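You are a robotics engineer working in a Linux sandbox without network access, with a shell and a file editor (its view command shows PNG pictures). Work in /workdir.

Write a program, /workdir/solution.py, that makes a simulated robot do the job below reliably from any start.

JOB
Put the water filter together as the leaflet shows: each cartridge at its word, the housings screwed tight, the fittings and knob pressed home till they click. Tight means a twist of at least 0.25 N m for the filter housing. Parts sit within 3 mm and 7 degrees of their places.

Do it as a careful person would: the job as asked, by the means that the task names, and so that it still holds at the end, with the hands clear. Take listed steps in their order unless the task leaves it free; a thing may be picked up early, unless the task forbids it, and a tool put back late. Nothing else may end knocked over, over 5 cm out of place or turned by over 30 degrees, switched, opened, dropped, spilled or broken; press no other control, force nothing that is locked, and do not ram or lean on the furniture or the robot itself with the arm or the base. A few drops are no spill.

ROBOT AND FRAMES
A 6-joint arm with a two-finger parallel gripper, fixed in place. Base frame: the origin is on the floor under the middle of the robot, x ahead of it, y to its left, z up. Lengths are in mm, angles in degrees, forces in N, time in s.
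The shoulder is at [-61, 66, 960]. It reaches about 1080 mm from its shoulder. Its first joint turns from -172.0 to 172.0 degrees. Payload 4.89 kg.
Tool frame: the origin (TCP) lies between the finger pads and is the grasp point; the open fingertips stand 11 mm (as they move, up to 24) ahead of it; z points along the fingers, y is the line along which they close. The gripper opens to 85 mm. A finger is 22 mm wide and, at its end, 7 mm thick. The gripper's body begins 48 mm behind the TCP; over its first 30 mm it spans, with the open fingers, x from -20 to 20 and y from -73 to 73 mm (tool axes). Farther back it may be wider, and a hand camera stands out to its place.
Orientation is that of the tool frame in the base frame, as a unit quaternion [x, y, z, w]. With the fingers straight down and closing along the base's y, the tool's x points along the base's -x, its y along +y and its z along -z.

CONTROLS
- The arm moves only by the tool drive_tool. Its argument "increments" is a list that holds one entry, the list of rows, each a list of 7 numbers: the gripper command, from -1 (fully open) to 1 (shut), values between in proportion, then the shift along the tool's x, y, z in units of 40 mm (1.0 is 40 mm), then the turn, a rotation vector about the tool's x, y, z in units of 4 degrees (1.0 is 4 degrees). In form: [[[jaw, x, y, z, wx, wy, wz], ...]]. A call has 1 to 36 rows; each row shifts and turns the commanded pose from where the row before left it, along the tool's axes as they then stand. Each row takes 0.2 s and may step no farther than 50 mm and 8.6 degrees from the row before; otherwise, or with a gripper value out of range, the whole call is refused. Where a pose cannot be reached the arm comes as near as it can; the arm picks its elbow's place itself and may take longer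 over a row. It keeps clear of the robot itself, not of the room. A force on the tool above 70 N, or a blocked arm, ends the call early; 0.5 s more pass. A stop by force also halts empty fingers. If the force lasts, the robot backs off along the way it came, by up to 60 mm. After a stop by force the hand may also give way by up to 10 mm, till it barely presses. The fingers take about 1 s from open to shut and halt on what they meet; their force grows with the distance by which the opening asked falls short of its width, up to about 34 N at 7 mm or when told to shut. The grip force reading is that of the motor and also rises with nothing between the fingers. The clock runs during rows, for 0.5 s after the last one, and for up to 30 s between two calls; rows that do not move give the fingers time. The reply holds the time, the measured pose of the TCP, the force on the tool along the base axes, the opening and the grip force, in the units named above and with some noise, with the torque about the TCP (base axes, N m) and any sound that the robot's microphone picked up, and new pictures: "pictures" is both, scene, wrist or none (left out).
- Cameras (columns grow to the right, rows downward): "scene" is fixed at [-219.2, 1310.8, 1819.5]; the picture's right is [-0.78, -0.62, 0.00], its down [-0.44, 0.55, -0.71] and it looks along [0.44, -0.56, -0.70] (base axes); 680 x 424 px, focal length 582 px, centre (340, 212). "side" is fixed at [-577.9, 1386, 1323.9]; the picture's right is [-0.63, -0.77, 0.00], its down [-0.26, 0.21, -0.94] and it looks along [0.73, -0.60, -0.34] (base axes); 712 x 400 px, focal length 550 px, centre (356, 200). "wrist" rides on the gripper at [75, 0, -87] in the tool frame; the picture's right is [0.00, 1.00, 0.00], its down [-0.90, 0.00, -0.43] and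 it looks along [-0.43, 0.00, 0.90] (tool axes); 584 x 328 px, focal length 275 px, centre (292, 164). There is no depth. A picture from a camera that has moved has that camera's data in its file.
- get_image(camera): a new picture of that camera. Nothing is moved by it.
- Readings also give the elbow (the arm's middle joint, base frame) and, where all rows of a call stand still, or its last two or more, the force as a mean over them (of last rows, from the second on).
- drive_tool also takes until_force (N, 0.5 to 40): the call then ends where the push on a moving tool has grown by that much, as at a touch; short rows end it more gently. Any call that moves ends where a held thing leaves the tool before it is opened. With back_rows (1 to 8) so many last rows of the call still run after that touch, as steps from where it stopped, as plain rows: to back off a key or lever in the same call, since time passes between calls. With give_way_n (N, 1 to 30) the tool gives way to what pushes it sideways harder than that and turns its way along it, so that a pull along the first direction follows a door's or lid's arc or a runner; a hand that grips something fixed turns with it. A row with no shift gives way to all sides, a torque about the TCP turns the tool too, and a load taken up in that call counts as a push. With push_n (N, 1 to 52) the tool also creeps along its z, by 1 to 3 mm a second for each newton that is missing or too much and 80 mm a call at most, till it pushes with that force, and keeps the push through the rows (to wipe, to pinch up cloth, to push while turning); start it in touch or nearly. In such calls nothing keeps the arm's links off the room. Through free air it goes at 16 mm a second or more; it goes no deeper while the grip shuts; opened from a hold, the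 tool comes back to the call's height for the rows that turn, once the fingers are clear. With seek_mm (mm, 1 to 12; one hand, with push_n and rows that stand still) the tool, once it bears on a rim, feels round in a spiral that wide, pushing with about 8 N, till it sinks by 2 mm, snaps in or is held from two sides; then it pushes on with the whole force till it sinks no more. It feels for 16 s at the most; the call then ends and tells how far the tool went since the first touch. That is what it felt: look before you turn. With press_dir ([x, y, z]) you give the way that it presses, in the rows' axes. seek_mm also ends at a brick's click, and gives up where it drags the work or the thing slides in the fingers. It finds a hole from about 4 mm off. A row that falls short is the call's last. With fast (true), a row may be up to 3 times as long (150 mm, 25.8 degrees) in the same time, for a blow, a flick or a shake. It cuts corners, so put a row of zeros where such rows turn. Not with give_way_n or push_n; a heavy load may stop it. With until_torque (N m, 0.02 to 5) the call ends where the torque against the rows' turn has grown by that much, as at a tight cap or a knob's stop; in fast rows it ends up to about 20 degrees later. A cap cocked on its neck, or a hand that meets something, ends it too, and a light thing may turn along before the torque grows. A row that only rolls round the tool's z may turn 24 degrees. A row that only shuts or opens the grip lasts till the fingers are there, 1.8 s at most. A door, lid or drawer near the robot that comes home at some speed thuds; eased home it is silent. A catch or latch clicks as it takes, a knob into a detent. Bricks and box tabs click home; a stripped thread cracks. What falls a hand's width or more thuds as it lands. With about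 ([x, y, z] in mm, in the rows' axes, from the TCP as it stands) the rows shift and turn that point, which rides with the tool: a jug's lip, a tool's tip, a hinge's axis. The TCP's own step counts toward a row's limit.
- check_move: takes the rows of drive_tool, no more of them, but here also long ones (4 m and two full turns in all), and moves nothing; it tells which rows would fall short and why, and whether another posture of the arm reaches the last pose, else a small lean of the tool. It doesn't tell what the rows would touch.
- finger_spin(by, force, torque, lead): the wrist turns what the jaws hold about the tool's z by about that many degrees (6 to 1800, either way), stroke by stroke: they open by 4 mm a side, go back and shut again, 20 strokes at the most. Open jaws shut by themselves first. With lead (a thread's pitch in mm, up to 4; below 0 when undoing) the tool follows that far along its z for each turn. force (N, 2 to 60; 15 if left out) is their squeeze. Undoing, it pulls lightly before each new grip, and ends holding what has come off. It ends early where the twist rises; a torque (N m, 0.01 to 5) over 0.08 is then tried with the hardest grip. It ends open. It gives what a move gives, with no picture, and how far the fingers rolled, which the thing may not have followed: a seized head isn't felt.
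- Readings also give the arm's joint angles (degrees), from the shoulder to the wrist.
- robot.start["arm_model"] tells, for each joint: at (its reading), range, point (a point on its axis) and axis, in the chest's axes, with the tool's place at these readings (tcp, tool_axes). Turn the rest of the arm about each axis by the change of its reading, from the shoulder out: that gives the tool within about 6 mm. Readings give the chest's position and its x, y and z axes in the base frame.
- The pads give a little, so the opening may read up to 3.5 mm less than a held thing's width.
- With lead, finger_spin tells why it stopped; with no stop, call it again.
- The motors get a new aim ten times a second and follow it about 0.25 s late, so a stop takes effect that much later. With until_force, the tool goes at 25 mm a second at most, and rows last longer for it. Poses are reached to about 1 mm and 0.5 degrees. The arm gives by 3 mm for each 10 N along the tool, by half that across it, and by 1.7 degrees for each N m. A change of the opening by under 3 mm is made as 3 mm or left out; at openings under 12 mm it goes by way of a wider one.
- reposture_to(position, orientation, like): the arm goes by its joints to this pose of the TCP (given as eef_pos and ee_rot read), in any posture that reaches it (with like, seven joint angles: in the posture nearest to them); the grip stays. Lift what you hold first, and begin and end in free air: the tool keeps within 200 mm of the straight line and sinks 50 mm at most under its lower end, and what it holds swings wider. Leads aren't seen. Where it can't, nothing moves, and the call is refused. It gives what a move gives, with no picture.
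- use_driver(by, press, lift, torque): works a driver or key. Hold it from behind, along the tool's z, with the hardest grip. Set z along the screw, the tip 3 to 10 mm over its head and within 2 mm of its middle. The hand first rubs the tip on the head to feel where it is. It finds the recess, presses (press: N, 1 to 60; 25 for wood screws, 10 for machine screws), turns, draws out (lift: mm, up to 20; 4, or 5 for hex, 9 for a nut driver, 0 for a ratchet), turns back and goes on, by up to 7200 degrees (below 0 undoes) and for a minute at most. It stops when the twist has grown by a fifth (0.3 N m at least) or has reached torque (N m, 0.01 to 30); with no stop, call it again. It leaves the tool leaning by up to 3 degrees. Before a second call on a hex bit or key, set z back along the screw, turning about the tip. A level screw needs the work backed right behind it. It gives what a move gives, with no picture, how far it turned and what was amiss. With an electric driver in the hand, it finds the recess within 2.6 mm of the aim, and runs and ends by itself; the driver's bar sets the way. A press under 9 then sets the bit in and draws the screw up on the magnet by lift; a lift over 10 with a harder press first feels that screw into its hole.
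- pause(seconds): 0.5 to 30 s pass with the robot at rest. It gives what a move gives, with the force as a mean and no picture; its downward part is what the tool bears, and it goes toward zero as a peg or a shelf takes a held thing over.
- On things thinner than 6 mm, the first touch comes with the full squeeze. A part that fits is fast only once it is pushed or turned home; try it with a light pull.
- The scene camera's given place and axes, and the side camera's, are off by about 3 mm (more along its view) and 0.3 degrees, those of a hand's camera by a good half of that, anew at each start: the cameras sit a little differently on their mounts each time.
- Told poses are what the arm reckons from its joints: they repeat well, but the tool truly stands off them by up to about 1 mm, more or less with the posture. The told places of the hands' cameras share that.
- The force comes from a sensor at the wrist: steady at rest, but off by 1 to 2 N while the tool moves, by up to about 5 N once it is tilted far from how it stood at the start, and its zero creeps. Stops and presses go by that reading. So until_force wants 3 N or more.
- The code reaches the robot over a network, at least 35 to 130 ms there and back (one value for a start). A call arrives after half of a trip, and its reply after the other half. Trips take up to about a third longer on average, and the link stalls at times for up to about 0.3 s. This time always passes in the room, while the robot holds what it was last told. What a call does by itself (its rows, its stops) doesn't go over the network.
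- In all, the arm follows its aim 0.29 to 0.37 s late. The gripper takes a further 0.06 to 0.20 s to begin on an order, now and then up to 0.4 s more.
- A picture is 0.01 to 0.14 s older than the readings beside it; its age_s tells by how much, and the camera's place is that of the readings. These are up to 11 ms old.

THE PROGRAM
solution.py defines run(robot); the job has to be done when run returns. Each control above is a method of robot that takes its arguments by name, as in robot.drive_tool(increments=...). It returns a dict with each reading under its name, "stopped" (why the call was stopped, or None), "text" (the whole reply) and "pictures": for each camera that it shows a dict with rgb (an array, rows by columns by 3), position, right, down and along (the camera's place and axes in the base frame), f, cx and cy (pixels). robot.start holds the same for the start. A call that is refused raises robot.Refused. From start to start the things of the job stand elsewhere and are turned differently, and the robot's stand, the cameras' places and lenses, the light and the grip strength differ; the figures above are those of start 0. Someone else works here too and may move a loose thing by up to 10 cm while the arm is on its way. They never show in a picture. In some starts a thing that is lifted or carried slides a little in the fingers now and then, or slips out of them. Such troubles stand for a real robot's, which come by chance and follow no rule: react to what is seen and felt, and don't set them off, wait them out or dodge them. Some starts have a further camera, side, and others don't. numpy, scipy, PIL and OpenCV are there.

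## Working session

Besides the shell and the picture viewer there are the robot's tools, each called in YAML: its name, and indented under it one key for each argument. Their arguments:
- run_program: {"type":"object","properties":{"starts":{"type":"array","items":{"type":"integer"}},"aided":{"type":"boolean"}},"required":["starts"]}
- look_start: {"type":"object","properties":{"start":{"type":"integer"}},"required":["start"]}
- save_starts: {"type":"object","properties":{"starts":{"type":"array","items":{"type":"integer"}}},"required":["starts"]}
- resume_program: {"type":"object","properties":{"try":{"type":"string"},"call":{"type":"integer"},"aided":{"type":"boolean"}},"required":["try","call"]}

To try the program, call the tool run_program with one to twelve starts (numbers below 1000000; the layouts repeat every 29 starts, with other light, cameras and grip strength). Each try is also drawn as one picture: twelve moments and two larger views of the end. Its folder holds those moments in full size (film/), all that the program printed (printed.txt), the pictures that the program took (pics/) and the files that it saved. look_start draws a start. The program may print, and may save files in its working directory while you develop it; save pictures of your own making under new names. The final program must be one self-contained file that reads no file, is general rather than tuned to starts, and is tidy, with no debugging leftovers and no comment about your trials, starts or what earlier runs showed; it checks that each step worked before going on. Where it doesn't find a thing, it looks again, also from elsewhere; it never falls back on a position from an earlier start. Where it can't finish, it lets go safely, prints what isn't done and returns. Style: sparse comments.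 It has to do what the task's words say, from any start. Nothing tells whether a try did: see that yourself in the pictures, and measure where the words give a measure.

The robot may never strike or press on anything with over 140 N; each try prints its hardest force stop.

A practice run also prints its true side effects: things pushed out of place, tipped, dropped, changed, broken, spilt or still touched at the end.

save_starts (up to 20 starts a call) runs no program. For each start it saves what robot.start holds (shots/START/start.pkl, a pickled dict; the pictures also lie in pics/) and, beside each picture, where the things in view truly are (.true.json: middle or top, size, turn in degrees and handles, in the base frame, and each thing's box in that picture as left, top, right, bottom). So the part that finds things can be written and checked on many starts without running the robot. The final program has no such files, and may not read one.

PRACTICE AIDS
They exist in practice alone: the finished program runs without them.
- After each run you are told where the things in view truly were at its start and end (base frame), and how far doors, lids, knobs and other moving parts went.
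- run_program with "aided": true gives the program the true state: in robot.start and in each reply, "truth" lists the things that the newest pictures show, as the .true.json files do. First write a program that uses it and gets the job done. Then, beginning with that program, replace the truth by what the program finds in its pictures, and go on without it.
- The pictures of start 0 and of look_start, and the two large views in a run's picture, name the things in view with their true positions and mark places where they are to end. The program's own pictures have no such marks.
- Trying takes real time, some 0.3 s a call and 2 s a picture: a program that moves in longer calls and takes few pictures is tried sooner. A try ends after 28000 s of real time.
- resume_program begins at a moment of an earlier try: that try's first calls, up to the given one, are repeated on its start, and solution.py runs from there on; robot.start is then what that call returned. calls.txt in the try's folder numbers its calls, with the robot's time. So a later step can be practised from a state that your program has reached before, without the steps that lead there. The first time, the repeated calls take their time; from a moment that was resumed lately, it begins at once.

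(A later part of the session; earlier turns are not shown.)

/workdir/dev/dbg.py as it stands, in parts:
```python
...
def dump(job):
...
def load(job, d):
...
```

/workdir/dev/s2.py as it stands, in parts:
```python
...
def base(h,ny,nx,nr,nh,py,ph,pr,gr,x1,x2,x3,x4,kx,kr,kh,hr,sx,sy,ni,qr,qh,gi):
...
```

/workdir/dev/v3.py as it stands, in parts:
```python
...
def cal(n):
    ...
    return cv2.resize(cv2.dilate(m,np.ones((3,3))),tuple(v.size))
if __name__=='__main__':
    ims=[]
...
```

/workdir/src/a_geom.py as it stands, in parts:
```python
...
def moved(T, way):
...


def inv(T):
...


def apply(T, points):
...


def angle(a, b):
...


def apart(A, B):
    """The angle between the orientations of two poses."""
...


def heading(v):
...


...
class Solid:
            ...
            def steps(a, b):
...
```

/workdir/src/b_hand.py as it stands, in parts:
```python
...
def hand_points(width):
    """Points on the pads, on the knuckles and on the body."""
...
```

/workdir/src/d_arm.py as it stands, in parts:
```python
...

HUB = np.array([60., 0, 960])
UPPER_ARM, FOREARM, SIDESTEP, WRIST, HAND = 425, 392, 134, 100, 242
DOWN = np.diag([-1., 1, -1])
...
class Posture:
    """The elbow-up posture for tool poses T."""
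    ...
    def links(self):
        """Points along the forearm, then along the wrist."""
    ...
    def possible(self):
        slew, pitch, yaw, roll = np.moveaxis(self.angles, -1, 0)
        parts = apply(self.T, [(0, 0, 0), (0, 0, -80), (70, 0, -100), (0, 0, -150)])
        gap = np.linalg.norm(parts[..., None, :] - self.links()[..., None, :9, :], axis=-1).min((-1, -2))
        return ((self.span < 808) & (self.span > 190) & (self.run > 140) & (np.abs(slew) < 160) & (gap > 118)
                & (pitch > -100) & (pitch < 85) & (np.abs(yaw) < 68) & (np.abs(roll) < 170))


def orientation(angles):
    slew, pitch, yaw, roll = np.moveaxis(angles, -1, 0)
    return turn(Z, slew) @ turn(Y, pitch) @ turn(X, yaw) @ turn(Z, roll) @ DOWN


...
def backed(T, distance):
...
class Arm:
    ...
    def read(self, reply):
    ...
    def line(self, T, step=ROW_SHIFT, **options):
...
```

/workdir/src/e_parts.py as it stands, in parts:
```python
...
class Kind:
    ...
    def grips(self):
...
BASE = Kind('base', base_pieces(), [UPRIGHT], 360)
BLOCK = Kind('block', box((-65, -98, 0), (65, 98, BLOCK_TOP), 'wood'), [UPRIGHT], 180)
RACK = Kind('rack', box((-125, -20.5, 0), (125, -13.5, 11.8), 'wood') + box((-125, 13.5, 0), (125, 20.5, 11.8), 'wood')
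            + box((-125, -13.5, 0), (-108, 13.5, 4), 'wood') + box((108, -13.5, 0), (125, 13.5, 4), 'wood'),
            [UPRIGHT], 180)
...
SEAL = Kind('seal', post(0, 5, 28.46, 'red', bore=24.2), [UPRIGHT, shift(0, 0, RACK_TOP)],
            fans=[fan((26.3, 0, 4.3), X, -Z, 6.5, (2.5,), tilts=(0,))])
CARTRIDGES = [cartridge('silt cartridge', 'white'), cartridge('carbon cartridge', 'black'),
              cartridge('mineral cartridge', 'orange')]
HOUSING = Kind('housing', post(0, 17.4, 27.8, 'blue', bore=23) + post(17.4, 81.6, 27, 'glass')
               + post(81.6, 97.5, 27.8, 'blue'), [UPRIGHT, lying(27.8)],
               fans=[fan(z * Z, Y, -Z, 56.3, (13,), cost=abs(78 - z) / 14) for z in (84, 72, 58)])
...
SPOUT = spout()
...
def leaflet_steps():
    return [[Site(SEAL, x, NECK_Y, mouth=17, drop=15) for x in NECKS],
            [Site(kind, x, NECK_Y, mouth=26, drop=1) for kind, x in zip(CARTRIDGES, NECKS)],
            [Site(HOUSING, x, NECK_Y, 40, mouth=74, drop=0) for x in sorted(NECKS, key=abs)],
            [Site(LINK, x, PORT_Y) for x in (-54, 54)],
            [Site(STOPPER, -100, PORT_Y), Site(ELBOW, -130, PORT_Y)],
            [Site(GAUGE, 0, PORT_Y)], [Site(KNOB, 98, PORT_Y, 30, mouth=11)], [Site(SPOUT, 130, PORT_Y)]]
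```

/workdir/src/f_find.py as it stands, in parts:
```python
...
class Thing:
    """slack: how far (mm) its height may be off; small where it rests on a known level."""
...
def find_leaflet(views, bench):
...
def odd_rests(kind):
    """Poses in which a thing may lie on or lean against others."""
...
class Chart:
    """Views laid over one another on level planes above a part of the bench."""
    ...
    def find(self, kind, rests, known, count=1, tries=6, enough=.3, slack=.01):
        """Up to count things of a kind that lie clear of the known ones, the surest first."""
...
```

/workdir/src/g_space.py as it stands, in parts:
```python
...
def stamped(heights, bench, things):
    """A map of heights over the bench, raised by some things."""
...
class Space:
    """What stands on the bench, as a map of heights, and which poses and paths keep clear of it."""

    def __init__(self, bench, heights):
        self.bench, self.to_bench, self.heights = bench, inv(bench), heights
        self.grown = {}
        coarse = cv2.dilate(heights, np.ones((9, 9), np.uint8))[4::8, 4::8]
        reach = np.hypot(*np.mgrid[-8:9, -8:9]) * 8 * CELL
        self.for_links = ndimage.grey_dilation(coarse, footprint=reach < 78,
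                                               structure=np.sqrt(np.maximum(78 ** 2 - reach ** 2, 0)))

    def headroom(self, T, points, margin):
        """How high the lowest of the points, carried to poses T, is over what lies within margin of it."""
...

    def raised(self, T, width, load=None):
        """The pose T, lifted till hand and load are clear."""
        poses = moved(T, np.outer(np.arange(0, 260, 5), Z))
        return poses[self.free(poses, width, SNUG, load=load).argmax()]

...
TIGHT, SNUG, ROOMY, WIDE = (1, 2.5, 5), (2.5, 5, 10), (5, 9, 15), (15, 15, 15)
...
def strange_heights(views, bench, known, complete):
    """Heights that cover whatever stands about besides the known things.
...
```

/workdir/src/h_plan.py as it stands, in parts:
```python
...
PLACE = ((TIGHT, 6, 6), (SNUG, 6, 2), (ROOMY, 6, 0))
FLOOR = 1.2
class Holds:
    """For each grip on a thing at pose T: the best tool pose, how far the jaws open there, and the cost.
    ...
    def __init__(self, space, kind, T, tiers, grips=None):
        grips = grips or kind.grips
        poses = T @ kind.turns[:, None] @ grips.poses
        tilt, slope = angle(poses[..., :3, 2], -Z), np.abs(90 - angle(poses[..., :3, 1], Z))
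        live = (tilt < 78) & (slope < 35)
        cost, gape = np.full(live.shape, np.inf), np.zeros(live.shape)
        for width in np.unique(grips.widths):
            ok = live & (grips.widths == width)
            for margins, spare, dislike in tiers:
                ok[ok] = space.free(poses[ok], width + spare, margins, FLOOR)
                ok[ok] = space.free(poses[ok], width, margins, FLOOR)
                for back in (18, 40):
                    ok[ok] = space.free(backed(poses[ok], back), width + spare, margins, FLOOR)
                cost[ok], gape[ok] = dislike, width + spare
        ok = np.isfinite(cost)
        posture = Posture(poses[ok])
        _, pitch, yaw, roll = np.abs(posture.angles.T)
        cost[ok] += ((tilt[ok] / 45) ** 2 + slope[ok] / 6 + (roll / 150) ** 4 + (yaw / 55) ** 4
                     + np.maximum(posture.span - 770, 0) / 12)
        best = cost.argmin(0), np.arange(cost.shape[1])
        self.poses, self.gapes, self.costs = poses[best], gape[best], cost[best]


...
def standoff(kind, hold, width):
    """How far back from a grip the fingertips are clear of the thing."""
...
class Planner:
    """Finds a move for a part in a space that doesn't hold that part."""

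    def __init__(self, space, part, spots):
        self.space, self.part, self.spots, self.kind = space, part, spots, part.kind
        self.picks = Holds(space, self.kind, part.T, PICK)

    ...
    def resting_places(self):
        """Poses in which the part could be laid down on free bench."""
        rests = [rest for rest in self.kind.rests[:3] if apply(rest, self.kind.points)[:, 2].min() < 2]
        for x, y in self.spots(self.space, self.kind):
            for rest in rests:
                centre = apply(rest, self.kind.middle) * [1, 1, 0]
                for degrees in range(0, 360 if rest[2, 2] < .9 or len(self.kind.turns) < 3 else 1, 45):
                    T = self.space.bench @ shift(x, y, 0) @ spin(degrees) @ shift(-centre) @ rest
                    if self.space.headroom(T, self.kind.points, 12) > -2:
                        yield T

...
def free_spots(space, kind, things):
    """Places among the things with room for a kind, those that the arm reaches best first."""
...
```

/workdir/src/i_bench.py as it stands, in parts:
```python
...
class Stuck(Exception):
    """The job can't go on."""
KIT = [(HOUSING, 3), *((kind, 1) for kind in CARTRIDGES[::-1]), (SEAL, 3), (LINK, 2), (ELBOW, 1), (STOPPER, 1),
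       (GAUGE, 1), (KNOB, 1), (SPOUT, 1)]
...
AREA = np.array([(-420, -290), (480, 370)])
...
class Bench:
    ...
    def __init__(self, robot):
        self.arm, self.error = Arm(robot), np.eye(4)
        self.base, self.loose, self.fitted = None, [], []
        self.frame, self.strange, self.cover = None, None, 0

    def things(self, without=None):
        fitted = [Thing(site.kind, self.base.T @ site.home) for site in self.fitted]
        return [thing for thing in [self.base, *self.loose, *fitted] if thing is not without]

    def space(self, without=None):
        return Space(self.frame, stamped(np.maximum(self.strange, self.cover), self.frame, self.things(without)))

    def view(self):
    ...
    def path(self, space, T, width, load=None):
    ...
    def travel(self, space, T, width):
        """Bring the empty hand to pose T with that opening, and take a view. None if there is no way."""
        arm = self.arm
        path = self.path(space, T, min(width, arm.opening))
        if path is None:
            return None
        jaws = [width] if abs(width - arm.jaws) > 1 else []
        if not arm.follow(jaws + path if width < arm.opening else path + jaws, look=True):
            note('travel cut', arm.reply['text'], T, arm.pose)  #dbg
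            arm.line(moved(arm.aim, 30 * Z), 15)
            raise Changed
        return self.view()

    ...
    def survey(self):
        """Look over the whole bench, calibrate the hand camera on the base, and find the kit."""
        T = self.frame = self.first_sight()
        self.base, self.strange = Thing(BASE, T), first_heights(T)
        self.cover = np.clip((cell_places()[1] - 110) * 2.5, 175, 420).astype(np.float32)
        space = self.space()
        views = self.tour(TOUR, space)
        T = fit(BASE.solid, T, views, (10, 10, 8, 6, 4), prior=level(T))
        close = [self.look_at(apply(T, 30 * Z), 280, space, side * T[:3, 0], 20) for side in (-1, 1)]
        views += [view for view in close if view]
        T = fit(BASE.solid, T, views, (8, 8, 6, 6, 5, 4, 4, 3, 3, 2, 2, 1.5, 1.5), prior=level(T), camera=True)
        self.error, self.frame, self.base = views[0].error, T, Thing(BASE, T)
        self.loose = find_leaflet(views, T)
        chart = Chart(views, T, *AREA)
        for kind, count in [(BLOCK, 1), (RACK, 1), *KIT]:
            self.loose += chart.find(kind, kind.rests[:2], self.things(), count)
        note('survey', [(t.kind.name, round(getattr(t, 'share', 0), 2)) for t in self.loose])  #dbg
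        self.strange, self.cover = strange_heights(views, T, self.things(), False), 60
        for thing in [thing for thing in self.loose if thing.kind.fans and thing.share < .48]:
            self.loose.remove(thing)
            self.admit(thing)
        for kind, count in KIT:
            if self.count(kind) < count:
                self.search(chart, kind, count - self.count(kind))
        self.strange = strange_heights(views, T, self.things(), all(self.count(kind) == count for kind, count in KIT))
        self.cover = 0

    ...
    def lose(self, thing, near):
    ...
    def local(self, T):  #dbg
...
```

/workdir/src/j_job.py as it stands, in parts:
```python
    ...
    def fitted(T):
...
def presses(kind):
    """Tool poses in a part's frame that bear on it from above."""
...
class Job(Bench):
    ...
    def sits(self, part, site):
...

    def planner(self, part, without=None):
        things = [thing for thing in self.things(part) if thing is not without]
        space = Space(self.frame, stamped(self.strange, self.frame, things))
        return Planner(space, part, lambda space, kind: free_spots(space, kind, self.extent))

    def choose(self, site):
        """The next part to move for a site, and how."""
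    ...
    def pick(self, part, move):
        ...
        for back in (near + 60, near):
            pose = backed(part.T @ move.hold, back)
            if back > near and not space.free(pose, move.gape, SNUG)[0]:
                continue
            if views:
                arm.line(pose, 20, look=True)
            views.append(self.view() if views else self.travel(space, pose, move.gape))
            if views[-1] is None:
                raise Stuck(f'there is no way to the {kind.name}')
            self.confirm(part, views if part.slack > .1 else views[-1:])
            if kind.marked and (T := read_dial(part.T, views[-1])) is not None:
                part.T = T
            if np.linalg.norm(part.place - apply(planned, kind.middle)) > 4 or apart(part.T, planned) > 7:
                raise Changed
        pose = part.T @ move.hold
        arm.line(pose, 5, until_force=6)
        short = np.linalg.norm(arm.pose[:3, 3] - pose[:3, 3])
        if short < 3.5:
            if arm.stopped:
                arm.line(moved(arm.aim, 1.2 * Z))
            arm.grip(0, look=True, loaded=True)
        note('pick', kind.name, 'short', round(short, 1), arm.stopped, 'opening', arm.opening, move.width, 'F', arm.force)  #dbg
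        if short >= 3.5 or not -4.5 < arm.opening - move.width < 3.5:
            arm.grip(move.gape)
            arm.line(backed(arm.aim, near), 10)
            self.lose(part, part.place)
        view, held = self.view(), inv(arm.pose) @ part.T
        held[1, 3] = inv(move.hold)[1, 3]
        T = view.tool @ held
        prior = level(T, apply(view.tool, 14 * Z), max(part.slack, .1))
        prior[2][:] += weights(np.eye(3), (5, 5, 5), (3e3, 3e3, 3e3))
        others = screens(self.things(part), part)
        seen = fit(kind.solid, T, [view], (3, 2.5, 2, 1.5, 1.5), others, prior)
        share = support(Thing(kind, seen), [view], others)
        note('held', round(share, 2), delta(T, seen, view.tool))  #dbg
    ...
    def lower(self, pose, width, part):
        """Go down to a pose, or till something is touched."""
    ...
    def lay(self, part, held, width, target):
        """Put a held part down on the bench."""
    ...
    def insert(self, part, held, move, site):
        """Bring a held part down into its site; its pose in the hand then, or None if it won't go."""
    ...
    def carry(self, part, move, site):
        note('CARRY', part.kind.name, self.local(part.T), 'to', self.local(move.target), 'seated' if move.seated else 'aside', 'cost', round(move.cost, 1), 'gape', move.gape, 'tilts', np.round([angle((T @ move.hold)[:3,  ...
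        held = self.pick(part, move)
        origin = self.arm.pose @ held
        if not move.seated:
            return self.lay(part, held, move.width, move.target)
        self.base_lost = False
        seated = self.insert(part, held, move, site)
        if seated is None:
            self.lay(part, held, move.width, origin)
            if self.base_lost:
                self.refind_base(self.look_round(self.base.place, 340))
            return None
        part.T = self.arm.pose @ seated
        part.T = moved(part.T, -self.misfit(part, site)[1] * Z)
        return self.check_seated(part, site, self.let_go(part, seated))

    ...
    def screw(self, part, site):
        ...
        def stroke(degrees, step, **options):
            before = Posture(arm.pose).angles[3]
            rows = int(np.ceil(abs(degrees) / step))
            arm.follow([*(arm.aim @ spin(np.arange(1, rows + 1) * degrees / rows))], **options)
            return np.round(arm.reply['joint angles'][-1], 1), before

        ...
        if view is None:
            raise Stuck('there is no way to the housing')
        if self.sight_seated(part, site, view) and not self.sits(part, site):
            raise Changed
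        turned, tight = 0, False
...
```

```bash
cd /workdir && python - <<'E'
s=open('src/d_arm.py').read()
s=s.replace("HUB = np.array([60., 0, 960])\n","HUB, MAST = np.array([60., 0, 960]), np.array([-90., -177])\n")
a=s.index("        gap = np.linalg.norm(parts");b=s.index("def orientation")
s=s[:a]+'''        links = self.links()
        gap = np.linalg.norm(parts[..., None, :] - links[..., None, :9, :], axis=-1).min((-1, -2))
        from_mast = np.linalg.norm(np.concatenate([links, parts], -2)[..., :2] - MAST, axis=-1).min(-1)
        return ((self.span < 808) & (self.span > 190) & (self.run > 140) & (np.abs(slew) < 125) & (gap > 118)
                & (from_mast > 94) & (pitch > -100) & (pitch < 85) & (np.abs(yaw) < 68) & (np.abs(roll) < 170))


'''+s[b:]
open('src/d_arm.py','w').write(s)

s=open('src/g_space.py').read()
s=s.replace('''    def __init__(self, bench, heights):
        self.bench, self.to_bench, self.heights = bench, inv(bench), heights
''','''    def __init__(self, bench, heights, failures=()):
        self.bench, self.to_bench, self.heights, self.failures = bench, inv(bench), heights, failures
''')
s=s.replace('''    def raised(self''','''    def disfavour(self, poses):
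        """A cost for tool poses like those that have not worked before."""
        return sum(8 * (np.linalg.norm(poses[:, :3, 3] - T[:3, 3], axis=1) < 25) * (apart(poses, T) < 20)
                   for T in self.failures)

    def raised(self''')
open('src/g_space.py','w').write(s)

s=open('src/h_plan.py').read()
s=s.replace("+ np.maximum(posture.span - 770, 0) / 12)","+ np.maximum(posture.span - 770, 0) / 12 + space.disfavour(poses[ok]))")
open('src/h_plan.py','w').write(s)

s=open('src/i_bench.py').read()
s=s.replace("self.base, self.loose, self.fitted = None, [], []","self.base, self.loose, self.fitted, self.failures = None, [], [], []")
s=s.replace('''    def space(self, without=None):
        return Space(self.frame, stamped(np.maximum(self.strange, self.cover), self.frame, self.things(without)))
''','''    def space(self, *without):
        heights = stamped(np.maximum(self.strange, self.cover), self.frame, self.things(*without))
        return Space(self.frame, heights, self.failures)
''')
s=s.replace("def things(self, without=None):","def things(self, *without):").replace("if thing is not without]","if thing not in without]")
s=s.replace('''            arm.line(moved(arm.aim, 30 * Z), 15)
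            raise Changed
''','''            self.failures.append(T)
            arm.line(moved(arm.aim, 30 * Z), 15)
            return None
''')
s=s.replace("(t.kind.name, round(getattr(t, 'share', 0), 2))","(t.kind.name[:4], round(float(t.share), 2))")
open('src/i_bench.py','w').write(s)

s=open('src/j_job.py').read()
s=s.replace('''    def planner(self, part, without=None):
        things = [thing for thing in self.things(part) if thing is not without]
        space = Space(self.frame, stamped(self.strange, self.frame, things))
        return Planner(space, part, lambda space, kind: free_spots(space, kind, self.extent))
''','''    def planner(self, part, *without):
        return Planner(self.space(part, *without), part, self.extent)

    def fail(self, pose):
        self.failures.append(pose)
        raise Changed
''')
s=s.replace("raise Stuck(f'there is no way to the {kind.name}')\n            self.confirm","self.fail(part.T @ move.hold)\n            self.confirm")
s=s.replace("raise Stuck(f'there is no way to the {kind.name}')","self.fail(self.base.T @ hold)").replace("raise Stuck('there is no way to the housing')","raise Changed")
s=s.replace('''            arm.line(backed(arm.aim, near), 10)
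            self.lose(part, part.place)''','''            arm.line(backed(arm.aim, near), 10)
            self.failures.append(pose)
            self.lose(part, part.place)''')
s=s.replace('''        if seated is None:
            self.lay(''','''        if seated is None:
            self.failures.append(move.target @ move.hold)
            self.lay(''')
open('src/j_job.py','w').write(s)

s=open('src/h_plan.py').read()
s=s.replace('''    def __init__(self, space, part, spots):
        self.space, self.part, self.spots, self.kind = space, part, spots, part.kind''','''    def __init__(self, space, part, extent):
        self.space, self.part, self.extent, self.kind = space, part, extent, part.kind''')
s=s.replace("self.spots(self.space, self.kind)","free_spots(self.space, self.kind, self.extent)")
open('src/h_plan.py','w').write(s)
E
cat > dev/p1.py <<'E'
from v3 import *
import os
def state_from_survey(n):
    f=f'/tmp/state{n}.pkl'
    if not os.path.exists(f):
        d,V,B,E=cal(n);loose=find_leaflet(V[:10],B);ch=Chart(V[:10],B,*AREA);base=Thing(BASE,B)
        for kind,count in [(BLOCK,1),(RACK,1),*KIT]:
            f_=ch.find(kind,kind.rests[:2],[base]+loose,count,enough=.35)
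            if len(f_)<count or (kind is SPOUT and n in(50,56)):
                f_=Chart(V,B,*AREA).find(kind,odd_rests(kind)+kind.rests,[base]+loose,count,slack=3);print('odd',n,kind.name,[(t.share,apply(inv(B),t.place)) for t in f_])
            loose+=f_
        H=strange_heights(V[:10],B,[base]+loose,True)
        pickle.dump(dict(error=E,base=B,frame=B,strange=H[::4,::4].copy(),aim=V[9].tool,loose=[(t.kind.name,t.T,t.slack) for t in loose],fitted=[]),open(f,'wb'))
    return pickle.load(open(f,'rb'))
def get_state(n):
    g=sorted(glob.glob(f'/workdir/runs/*_start{n}/state00.pkl'))
    return pickle.load(open(g[-1],'rb')) if g else state_from_survey(n)
class Dummy:
    start=start(0)
def plan_all(n,verbose=False):
    d=get_state(n);job=Job(Dummy);load(job,d);job.arm.aim=d['aim'];job.extent=[Thing(t.kind,t.T) for t in job.things()]
    job.seek=lambda k:None;out=[];t0=time.time()
    for step in job.steps:
        for _ in range(12):
            sites=[s for s in step if s not in job.fitted]
            if not sites: break
            t1=time.time()
            for site in sites:
                c=job.choose(site)
                if c: break
            else: out.append('FAIL '+sites[0].kind.name);print(n,n%29,' '.join(out));return job
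            part,m=c;near=standoff(part.kind,m.hold,m.width)
            p=job.path(job.space(),backed(part.T@m.hold,near),m.gape)
            til=[int(angle((T@m.hold)[:3,2],-Z)) for T in (part.T,m.target)]
            part.T=m.target;job.arm.aim=backed(part.T@m.hold,near);dt=time.time()-t1
            fin=job.sits(part,site) and part.kind is site.kind
            if m.cost>9 or not fin or p is None or verbose: out.append(f"{part.kind.name[:4]}{'' if fin else '>port' if m.seated else '>table'}({m.cost:.0f},{til[0]}/{til[1]},w{m.width:.0f}{',%.0fs'%dt if dt>3 else ''}){'' if p else 'NOPATH'}")
            if fin:
                if part.kind is HOUSING: site.home=moved(site.home,-6*Z)
                elif part.kind not in CARTRIDGES:
                    sp=7 if part.kind is SPOUT else 0
                    h=Holds(job.space(part),part.kind,job.base.T@site.home,[(a,sp,c) for a,_,c in PLACE],presses(part.kind))
                    if h.costs.min()>32: out.append(f'press {part.kind.name} {h.costs.min()-28:.0f}')
                job.loose.remove(part);job.fitted.append(site)
        else: out.append('LOOP')
    print(n,n%29,' '.join(out),'%.0fs'%(time.time()-t0));return job
if __name__=='__main__':
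    for n in eval(sys.argv[1]): plan_all(n,len(sys.argv)>2)
E
python dev/p1.py "[60,63,66]" v
```

```text
60 2 FAIL seal
63 5 FAIL seal
66 8 FAIL seal
```

```bash
cd /workdir && cat > /tmp/a.py <<'E'
import sys;sys.path.insert(0,'/workdir/dev')
from p1 import *
d=get_state(60);job=Job(Dummy);load(job,d);job.arm.aim=d['aim'];job.extent=job.things()
part=[t for t in job.loose if t.kind is SEAL][0];print(job.local(part.T))
p=job.planner(part);print(p.picks.costs)
site=job.steps[0][0]
h=Holds(p.space,SEAL,moved(job.base.T@site.home,15*Z),PLACE);print(h.costs)
T=moved(job.base.T@site.home,15*Z)@SEAL.grips.poses[0]
print([p.space.headroom(T,pts,1) for pts in hand_points(12)])
E
python /tmp/a.py
```

```text
(array([  19. , -157.3,   12. ]), 'tilt', 0.0, 'yaw', -18.9)
[0.01 0.01]
[inf inf]
[np.float64(0.40603602551823315), np.float64(29.256034499639327), np.float64(62.42794978284243)]
```

```bash
cd /workdir && sed -i 's/mouth=17, drop=15/mouth=17, drop=16.2/' src/e_parts.py && python dev/p1.py "[60,63,66]" v
```

```text
60 2 seal(12,0/0,w6) seal(12,0/0,w6) seal(12,0/0,w6) silt(1,0/0,w37) carb(1,0/0,w37) mine(1,14/15,w37) hous(2,29/30,w56) hous(5,30/60,w56) hous(2,14/15,w56)NOPATH link(2,0/0,w42) link>table(7,14/15,w11) link(3,0/0,w42) stop>table(27,9/9,w16) stop>table(23,0/0,w16) stop>table(23,0/0,w16) stop>table(23,0/0,w16) stop>table(23,0/0,w16) stop>table(23,0/0,w16) stop>table(23,0/0,w16) stop>table(23,0/0,w16) stop>table(23,0/0,w16) stop>table(23,0/0,w16) stop>table(23,0/0,w16) stop>table(23,0/0,w16) LOOP gaug(2,0/0,w33) knob(4,15/15,w26) spou>table(19,4/4,w9,4s) spou(11,49/45,w9) press spout inf 28s
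63 5 seal(12,0/0,w6) seal(12,0/0,w6) seal(12,0/0,w6) silt(1,14/14,w37) carb(1,0/0,w37) mine(1,0/0,w37) hous>table(7,14/14,w56) hous(5,20/69,w56) hous>table(11,33/59,w56) hous(2,0/0,w56) hous(5,20/69,w56) link(2,0/0,w42) link(15,45/44,w42) stop>table(17,29/30,w16) stop(11,52/37,w16) FAIL elbow
66 8 seal(12,0/0,w6) seal(12,0/0,w6) seal(12,0/0,w6) silt(1,15/15,w37) carb(1,0/0,w37) mine(1,0/0,w37) hous>table(11,21/15,w56) hous(5,20/70,w56) hous>table(5,38/52,w56) hous(2,0/0,w56) hous(4,29/60,w56) link(10,29/30,w42) link(3,15/15,w42) stop>table(15,0/0,w16) stop(12,51/38,w16) FAIL elbow
```

```bash
cd /workdir && cat > dev/p2.py <<'E'
from p1 import *
def goal_report(n,upto,site_i=None,grips=None,spare=6,drop=None,width=None):
    d=get_state(n);job=Job(Dummy);load(job,d);job.loose=[t for t in job.loose if not t.kind.fans]
    sites=[s for st in job.steps for s in st];job.fitted=[sites[i] for i in upto]
    for s in job.fitted:
        if s.kind is HOUSING: s.home=moved(s.home,-6*Z)
    site=sites[site_i];kind=site.kind;sp=job.space();T=moved(job.base.T@site.home,(site.drop if drop is None else drop)*Z);g=grips or kind.grips
    P=(T@kind.turns[:,None]@g.poses);W=np.broadcast_to(g.widths,P.shape[:2]).ravel();C=np.broadcast_to(g.costs,P.shape[:2]).ravel();P=P.reshape(-1,4,4)
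    L=inv(job.base.T)@P;tilt=angle(P[:,:3,2],-Z).round();az=heading(-L[:,:3,2]).round();cam=(L[:,2,0]>0)
    rows={}
    for i in np.flatnonzero((tilt<=75)&(tilt>=35)&(np.abs(P[:,2,1])<.1)):
        if width and abs(W[i]-width)>1: continue
        h=[[float(sp.headroom(P[i],pts,m)) for pts,m in zip(hand_points(round(W[i]+spare)),M)] for M in (TIGHT,SNUG)]
        ok=[int(h[k][0]>FLOOR and h[k][1]>M[1] and h[k][2]>M[2]) for k,M in enumerate((TIGHT,SNUG))]
        pos=Posture(P[i]).possible();why=''.join(c for c,v,m in zip('pkb',h[0],(FLOOR,)+TIGHT[1:]) if v<=m)+('' if pos else 'r')
        rows.setdefault((int(tilt[i]),'up' if cam[i] else 'dn'),{}).setdefault(int(az[i]),[]).append(why or 'oO'[ok[1]])
    print(kind.name)
    for k in sorted(rows): print('  ',k,' '.join(f"{a}:{'/'.join(v)}" for a,v in sorted(rows[k].items()) if len(rows[k])<5 or any('o' in x.lower() for x in v)))
if __name__=='__main__':
    goal_report(63,range(7),7)
    goal_report(63,range(11),11)
    goal_report(63,range(12),12,width=33)
    goal_report(63,range(15),15)
    goal_report(63,range(15),15,presses(SPOUT),7,0)
E
python dev/p2.py | cut -c1-260
```

```text
housing
   (38, 'dn') -165:O/O/O -150:O/O/O -135:O/O/O -120:O/O/O -105:O/O/O -90:O/o/k -75:O/k/k -60:O/k/k -45:O/k/kb -30:O/O/kb -15:O/o/b 0:o/o/b 15:o/o/b 30:O/O/kb 45:O/k/kb 60:O/k/k 75:O/k/k 90:O/o/k 105:O/O/O 150:O/O/O 165:O/O/O 180:O/O/O
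   (38, 'up') -135:O/O/O -120:O/O/O -105:O/O/O -90:O/o/k -75:O/k/k -45:O/k/kb -30:O/O/kb -15:O/O/b 0:O/O/b 15:O/O/b 30:O/O/kb 45:O/k/kb 60:O/k/k 75:O/k/k 90:O/o/k 105:O/O/O 120:O/O/O 135:r/O/O 150:O/O/O 165:O/O/O
   (45, 'dn') -165:O/O/O -150:O/O/O -135:O/O/O -120:O/O/O -105:O/O/O -90:O/O/k -75:o/k/k -60:o/k/k -45:o/k/kb -30:O/k/kb -15:o/o/kb 0:o/b/kb 15:o/o/kb 30:O/k/kb 45:o/k/kb 60:o/k/k 75:o/k/k 90:O/O/k 165:O/O/O 180:O/O/O
   (45, 'up') -120:O/O/O -105:O/O/O -90:O/O/k -75:o/k/k -45:o/k/kb -30:O/k/kb -15:O/b/kb 0:O/b/kb 15:O/b/kb 30:O/k/kb 45:o/k/kb 60:o/k/k 75:o/k/k 90:O/O/k 165:O/O/O
   (52, 'dn') -165:O/O/O -150:O/O/O -135:O/O/O -120:O/O/O -105:O/O/O -90:O/o/k -30:O/kb/kb -15:o/kb/kb 15:o/kb/kb 30:O/kb/kb 180:O/O/O
   (52, 'up') -120:O/O/O -105:O/O/O -90:O/o/k -30:o/kb/kb 30:o/kb/kb
   (60, 'dn') -165:O/O/O -150:O/O/O -135:O/O/O -120:O/O/O -105:O/O/O -90:O/O/k
   (60, 'up') -120:O/O/O -105:O/O/O -90:O/O/k
   (70, 'dn') -165:O/O/O -150:O/O/O -105:O/O/O -90:O/O/O
   (70, 'up') -105:O/O/O -90:O/O/O
stopper
   (38, 'dn') -165:O/O -150:O/O -135:O/p -120:O/p -105:O/o -90:O/O -75:o/p 165:k/o 180:O/O
   (38, 'up') -120:O/p -105:O/o -90:O/O -75:o/p 165:k/o 180:O/O
   (45, 'dn') -165:o/O -150:O/O -135:o/p -120:o/p -105:o/o -90:O/O -75:o/o 165:o/O 180:o/O
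   (45, 'up') -120:o/p -105:o/o -90:O/O -75:o/o 165:o/O
   (52, 'dn') -165:o/O -150:o/O -135:o/p -120:O/p -105:o/o -90:o/O -75:p/o 165:o/O 180:o/O
   (52, 'up') -120:O/p -105:o/o -90:o/O -75:p/o 165:o/O
   (60, 'dn') -165:o/O -150:o/O -135:o/o -120:o/p -105:o/o -90:o/o 180:o/O
   (60, 'up') -120:o/pr -105:o/o -90:o/O
   (70, 'dn') 
   (70, 'up') -105:o/o -90:o/o -75:o/o
elbow
   (38, 'dn') -90:o/O 90:kb/kb
   (38, 'up') -90:o/O 90:kb/kb
   (45, 'dn') -90:o/O 90:kb/kb
   (45, 'up') -90:o/O 90:kb/kb
   (52, 'dn') -90:o/O 90:kb/kb
   (52, 'up') -90:o/O 90:kb/kb
   (60, 'dn') -90:p/o 90:kbr/kbr
   (60, 'up') -90:p/o 90:kbr/kbr
   (70, 'dn') -90:p/o 90:pkbr/kbr
   (70, 'up') -90:p/o 90:pkbr/kbr
spout
   (38, 'dn') -180:k/k/k/k/k/k/k/k/O/O -179:O -1:O 0:O/O/O/O/O/O/O/O/O/O
   (38, 'up') -180:kr/kr/kr/kr/kr/kr/kr/kr/r/r -179:r -1:O 0:O/O/O/O/O/O/O/O/O/O
   (45, 'dn') -180:kb/k/k/k/k/k/k/O/O -179:O -90:O -1:O 0:O/O/O/O/O/O/O/O/O
   (45, 'up') -90:O -1:O 0:O/O/O/O/O/O/O/O/O 90:O
   (52, 'dn') -180:kb/kb/k/k/k/k/o/k -179:O -1:O 0:O/O/O/O/O/O/O/O
   (52, 'up') -180:kr/kr/kr/kr/kr/kr/r/kr -179:r -1:O 0:O/O/O/O/O/O/O/O
   (60, 'dn') -180:kb/kb/kb/kb/k/k/k/k -179:O -1:O 0:O/O/O/O/O/O/O/O
   (60, 'up') -180:kr/kr/kr/kr/kr/kr/kr/kr -179:r -1:O 0:O/O/O/O/O/O/O/O
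   (70, 'dn') -180:kb/kb/kb/kb/kb/kb/k/O 0:b/b/b/b/b/o/O/r
   (70, 'up') -180:kbr/kr/kr/kr/kr/kr/kr/r 0:b/b/b/b/b/o/O/r
spout
   (45, 'dn') -180:pkb 0:p
   (45, 'up') -180:pkbr 0:p
   (52, 'dn') -180:pkb 0:p
   (52, 'up') -180:pkbr 0:p
   (60, 'dn') -180:pkb 0:pb
   (60, 'up') -180:pkbr 0:p
```

```bash
cd /workdir && wc -l src/*.py dev/*.py && cat src/a_geom.py src/b_hand.py
```

```text
   221 src/a_geom.py
    91 src/b_hand.py
   236 src/c_view.py
   137 src/d_arm.py
   137 src/e_parts.py
   291 src/f_find.py
   167 src/g_space.py
   136 src/h_plan.py
   241 src/i_bench.py
   402 src/j_job.py
    53 dev/core0.py
    31 dev/dbg.py
    31 dev/e1.py
    28 dev/e2.py
    14 dev/e2h.py
    29 dev/e3.py
    28 dev/e4.py
    26 dev/e5.py
    12 dev/e6.py
    14 dev/e7.py
    24 dev/e8.py
    25 dev/e8h.py
    36 dev/e9.py
    13 dev/grip_overlay.py
    10 dev/lib.py
    15 dev/lst.py
    14 dev/mock0.py
    10 dev/mont.py
    19 dev/ortho.py
    48 dev/p1.py
    24 dev/p2.py
    15 dev/s1.py
    49 dev/s2.py
    20 dev/s3.py
     8 dev/s4.py
    12 dev/s5.py
    16 dev/s6.py
    11 dev/s7.py
    38 dev/shape.py
    44 dev/sv.py
     8 dev/t1.py
    21 dev/t2.py
     8 dev/t3.py
     6 dev/t4.py
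     3 dev/t5.py
    13 dev/t6.py
     9 dev/t7.py
     9 dev/t8.py
     7 dev/truth.py
    13 dev/v1.py
     5 dev/v2.py
    36 dev/v3.py
  2914 total
import contextlib
import functools
import itertools

import cv2
import numpy as np
from scipy import linalg, ndimage
from scipy.spatial import ConvexHull
from scipy.spatial.transform import Rotation

X, Y, Z = np.eye(3)


# ---------------------------------------------------------------- geometry

def unit(v):
    v = np.asarray(v, float)
    return v / np.maximum(np.linalg.norm(v, axis=-1, keepdims=True), 1e-9)


def turn(axis, degrees):
    return Rotation.from_rotvec(np.multiply.outer(np.radians(degrees), axis)).as_matrix()


def frame(rot=np.eye(3), pos=(0, 0, 0)):
    shape = np.broadcast_shapes(np.shape(rot)[:-2], np.shape(pos)[:-1])
    T = np.zeros(shape + (4, 4))
    T[..., :3, :3], T[..., :3, 3], T[..., 3, 3] = rot, pos, 1
    return T


def shift(*pos):
    return frame(pos=np.ravel(pos))


def spin(degrees):
    return frame(turn(Z, degrees))


def moved(T, way):
    return frame(T[..., :3, :3], T[..., :3, 3] + way)


def inv(T):
    return np.linalg.inv(T)


def apply(T, points):
    points = np.asarray(points, float)
    if points.ndim == 1:
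        return T[..., :3, :3] @ points + T[..., :3, 3]
    return points @ np.swapaxes(T[..., :3, :3], -1, -2) + T[..., None, :3, 3]


def angle(a, b):
    return np.degrees(np.arccos(np.clip(np.sum(unit(a) * unit(b), -1), -1, 1)))


def apart(A, B):
    """The angle between the orientations of two poses."""
    return np.degrees(np.arccos(np.clip((np.sum(A[..., :3, :3] * B[..., :3, :3], (-1, -2)) - 1) / 2, -1, 1)))


def heading(v):
    return np.degrees(np.arctan2(v[..., 1], v[..., 0]))


def wrap(degrees):
    return (degrees + 180) % 360 - 180


def nudge(T, step, pivot):
    """T shifted by step[:3] and turned by step[3:] (radians) about pivot."""
    R = Rotation.from_rotvec(step[3:]).as_matrix()
    return frame(R, pivot + step[:3] - R @ pivot) @ T


def swing(a, b):
    """The smallest rotation that takes direction a to direction b."""
    return turn(unit(np.cross(a, b)), angle(a, b))


def across(axis):
    u = unit(np.cross(axis, X if abs(axis[0]) < .8 else Y))
    return u, np.cross(axis, u)


# ---------------------------------------------------------------- solid models

TONES = ['none', 'hand', 'red', 'green', 'blue', 'orange', 'wood', 'white', 'black',
         'grey', 'metal', 'glass', 'paper', 'hole']
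TONE = {name: i for i, name in enumerate(TONES)}


def rod(a, b, r, tone, bore=0, ends=True):
    return [('rod', np.array(a, float), np.array(b, float), r, bore, TONE[tone], ends)]


def post(z0, z1, r, tone, bore=0, at=(0, 0)):
    return rod((*at, z0), (*at, z1), r, tone, bore)


def pipe(path, r, tone):
    path = np.array(path, float)
    return [p for a, b in zip(path, path[1:])
            for p in rod(a - .1 * r * unit(b - a), b + .1 * r * unit(b - a), r, tone, ends=False)]


def bend(x, z, r, start, stop, n=4):
    a = np.radians(np.linspace(start, stop, n + 1))
    return [(x + r * np.cos(t), 0, z + r * np.sin(t)) for t in a]


def box(low, high, tone, T=np.eye(4), edges=True):
    low, high = np.array(low, float), np.array(high, float)
    return [('box', T @ shift((low + high) / 2), np.abs(high - low) / 2, TONE[tone], edges)]


class Solid:
    """A union of rods and boxes, with its possible outline and points on its surface."""

    def __init__(self, pieces, pitch=2.5):
        self.pieces, self.pitch = pieces, pitch
        rods = [p[1:] for p in pieces if p[0] == 'rod']
        boxes = [p[1:] for p in pieces if p[0] == 'box']
        self.a, self.b = (np.array([r[i] for r in rods]).reshape(-1, 3) for i in (0, 1))
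        self.r, self.bore = (np.array([r[i] for r in rods], float) for i in (2, 3))
        self.length = np.linalg.norm(self.b - self.a, axis=1)
        self.axis = unit(self.b - self.a)
        self.to_box = inv(np.array([b[0] for b in boxes]).reshape(-1, 4, 4))
        self.half = np.array([b[1] for b in boxes]).reshape(-1, 3)
        self.tone = np.array([r[4] for r in rods] + [b[2] for b in boxes] + [0])
        lines = []
        for k, (a, b, r, bore, _, ends) in enumerate(rods):
            u, v = across(self.axis[k])
            n = int(self.length[k] / pitch) + 1
            for side, t in itertools.product((-r, r), (np.arange(n) + .5) / n):
                lines.append((*(a + t * (b - a)), *self.axis[k], side, k))
            for end, radius in itertools.product((a, b) if ends else (), (r, bore) if bore else (r,)):
                for t in np.linspace(0, 2 * np.pi, int(2 * np.pi * radius / pitch) + 4, endpoint=False):
                    lines.append((*(end + radius * (u * np.cos(t) + v * np.sin(t))),
                                  *(v * np.cos(t) - u * np.sin(t)), 0, k))
        for k, (T, half, _, edges) in enumerate(boxes):
            for i, s, t in itertools.product(range(3) if edges else (), (-1, 1), (-1, 1)):
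                n = int(half[i] / pitch / 1.5) + 1
                for w in (np.arange(n) + .5) / n * 2 - 1:
                    lines.append((*apply(T, np.roll([w, s, t], i) * half), *T[:3, i], 0, len(rods) + k))
        lines = np.array(lines).reshape(-1, 8)
        self.spots, self.runs, self.limb = lines[:, :3], lines[:, 3:6], lines[:, 6]
        self.owner = lines[:, 7].astype(int)
        self.skins = {}

    def outline(self, eye):
        """Points that may lie on an outline as seen from eye."""
        ray = self.spots - eye
        ray -= self.runs * np.sum(ray * self.runs, 1, keepdims=True)
        sine = np.clip(np.abs(self.limb) / np.maximum(np.linalg.norm(ray, axis=1), 1e-6), 0, 1)
        ray = unit(ray)
        return (self.spots + np.cross(self.runs, ray) * (self.limb * np.sqrt(1 - sine ** 2))[:, None]
                - ray * (np.abs(self.limb) * sine)[:, None])

    def cast(self, eye, rays):
        """For each unit ray from eye: how far it goes and which piece it hits (-1 for none)."""
        hits = []
        with np.errstate(all='ignore'):
            if len(self.r):
                o = eye - self.a
                oz, dz = np.sum(o * self.axis, 1), rays @ self.axis.T + 1e-9
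                qa, qb, qc = np.maximum(1 - dz ** 2, 1e-9), rays @ o.T - oz * dz, np.sum(o * o, 1) - oz ** 2
                outer = np.sqrt(qb ** 2 - qa * (qc - self.r ** 2))
                inner = np.sqrt(qb ** 2 - qa * (qc - self.bore ** 2))
                s0, s1 = -oz / dz, (self.length - oz) / dz
                near = np.maximum((-qb - outer) / qa, np.minimum(s0, s1))
                far = np.minimum((-qb + outer) / qa, np.maximum(s0, s1))
                hollow = ((-qb - inner) / qa < near) & (near < (-qb + inner) / qa)
                near = np.where(hollow, (-qb + inner) / qa, near)
                hits.append(np.where((near < far) & (near > 0), near, np.inf))
            if len(self.half):
                o = apply(self.to_box, eye)
                d = np.einsum('kij,nj->nki', self.to_box[:, :3, :3], rays) + 1e-12
                s0, s1 = (-self.half - o) / d, (self.half - o) / d
                near, far = np.minimum(s0, s1).max(2), np.maximum(s0, s1).min(2)
                hits.append(np.where((near < far) & (near > 0), near, np.inf))
        hits = np.hstack(hits)
        depth = hits.min(1)
        return depth, np.where(np.isfinite(depth), hits.argmin(1), -1)

    def distance(self, points):
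        """Signed distance of points from the solid."""
        out = []
        if len(self.r):
            d = points[..., None, :] - self.a
            along = np.sum(d * self.axis, -1)
            radius = np.sqrt(np.maximum(np.sum(d * d, -1) - along ** 2, 0))
            side = np.maximum(radius - self.r, np.where(self.bore > 0, self.bore - radius, -1e3))
            out.append(np.stack([side, np.abs(along - self.length / 2) - self.length / 2, side * 0 - 1e3], -1))
        if len(self.half):
            local = np.einsum('kij,...j->...ki', self.to_box[:, :3, :3], points) + self.to_box[:, :3, 3]
            out.append(np.abs(local) - self.half)
        q = np.concatenate(out, -2)
        return (np.linalg.norm(np.maximum(q, 0), axis=-1) + np.minimum(q.max(-1), 0)).min(-1)

    def skin(self, gap):
        """Points on the surface, about gap apart."""
        if gap not in self.skins:
            def steps(a, b):
                return np.linspace(a, b, int(np.ceil(abs(b - a) / gap)) + 1)
            points = []
            for a, axis, length, r, bore in zip(self.a, self.axis, self.length, self.r, self.bore):
                u, v = across(axis)
                rings = [(z, r) for z in steps(0, length)]
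                rings += [(z, s) for z in (0, length) for s in steps(bore, r)[:-1]]
                for z, s in rings:
                    t = np.linspace(0, 2 * np.pi, 4 * int(np.pi * s / gap / 2 + 1), endpoint=False)[:, None]
                    points.append(a + z * axis + s * (u * np.cos(t) + v * np.sin(t)))
            for T, half in zip(inv(self.to_box), self.half):
                for i in range(3):
                    sides = [(-h, h) if i == j else steps(-h, h) for j, h in enumerate(half)]
                    points.append(apply(T, np.stack(np.meshgrid(*sides), -1).reshape(-1, 3)))
            self.skins[gap] = np.unique(np.vstack(points).round(2), axis=0)
        return self.skins[gap]


# ---------------------------------------------------------------- the hand

def tip_reach(width):
    """How far the fingertips stand ahead of the TCP."""
    return np.sqrt(57.5 ** 2 - (width / 2 - 5.5) ** 2) - 33


def bar(a, b, half_x, half_thick):
    a, b = np.array([0., *a]), np.array([0., *b])
    z = unit(b - a)
    return box((-half_x, -half_thick, 0), (half_x, half_thick, np.linalg.norm(b - a)), 'hand',
               frame(np.column_stack([X, np.cross(z, X), z]), a), edges=False)


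@functools.cache
def finger_pieces(width):
    y, z = width / 2, tip_reach(width)
    pieces = []
    for s in (-1, 1):
        pieces += box((-11, s * y, z - 37.5), (11, s * (y + 7.5), z), 'hand')
        pieces += box((-8, s * y, z - 37.5), (8, s * (y + 12), z - 6), 'hand', edges=False)
        pieces += bar((s * (y + 7), z - 36), (s * (y + 7), z - 50), 15, 7)
        pieces += bar((s * (y + 7), z - 44), (s * (y + 25), z - 50), 14, 7)
        pieces += bar((s * (y + 25), z - 44), (s * (57 + width / 9), -62 - width / 4.5), 15, 7)
        pieces += bar((s * (y + 7), z - 44), (s * 13, -75), 19.5, 7)
    return pieces


BODY = Solid(box((-20, -36, -100), (20, 36, -48), 'hand') + post(-200, -88, 39, 'hand')
             + post(-290, -200, 45, 'hand') + box((-55, -19, -120), (-20, 19, -80), 'hand')
             + box((-15, -20, -28), (15, 20, 2), 'hand', frame(turn(Y, -25.5), (75, 0, -87)))
             + box((38, -8, -125), (75, 8, -100), 'hand'), pitch=50)


@functools.cache
def fingers(width):
    return Solid(finger_pieces(width))


@functools.cache
def hand_points(width):
    """Points on the pads, on the knuckles and on the body."""
    pieces = finger_pieces(width)
    return (Solid(pieces[:2] + pieces[6:8], 50).skin(5.5), Solid(pieces[2:6] + pieces[8:], 50).skin(14),
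            BODY.skin(19))


TILTS = (0, 15, 30, 38, 45, 52, 60, 70, 80, 90, 105, 120, 135, 150)
BOTH_WAYS = TILTS + tuple(-tilt for tilt in TILTS[1:])
STEEP = (0, 15, -15, 30, -30, 45, -45)


def fan(centre, close, along, width, depths=(), dips=(), tilts=TILTS, cost=0):
    """Grips on a line of contact that runs along a direction, tilted from it about the closing axis.

    The pads take the centre of that line at one of depths behind their ends, or reach over it
    with a corner by one of dips.
    """
    grips = []
    for tilt, side in itertools.product(tilts, (1, -1)):
        y, z = side * close, turn(close, tilt) @ along
        R = np.column_stack([np.cross(y, z), y, z])
        u, _, w = along @ R
        spots = [(0, depth, depth) for depth in depths]
        for dip in dips if abs(u) > .4 else ():
            x = max(0, 11 - dip / (2 * abs(w) + 1e-9))
            spots.append((-np.sign(u * w) * x, (dip - abs(w) * (11 - x)) / abs(u), dip))
        grips += [(frame(R, centre - R @ (x, 0, tip_reach(width) - depth)), width, cost + 14 / bite)
                  for x, depth, bite in spots]
    return grips


def takes(solid, G, width):
    """Whether the open hand can come to grip G on a solid, and close, without meeting other parts of it."""
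    low, high = solid.skin(4).min(0) - 4, solid.skin(4).max(0) + 4
    for opening, backs, margin in ((width + 4, [0], 0), (width + 18, [0, 12, 28, 50], .8)):
        for points, least in zip(hand_points(round(opening)), (margin, 2, 4)):
            points = apply(G @ frame(pos=-np.outer(backs, Z)), points).reshape(-1, 3)
            points = points[np.all((points > low) & (points < high), 1)]
            if len(points) and solid.distance(points).min() < least:
                return False
    return True


class Grips:
    """Tool poses in a thing's frame, the widths they close to and their costs."""

    def __init__(self, grips):
        self.poses, self.widths, self.costs = (np.array(column) for column in zip(*grips))
```

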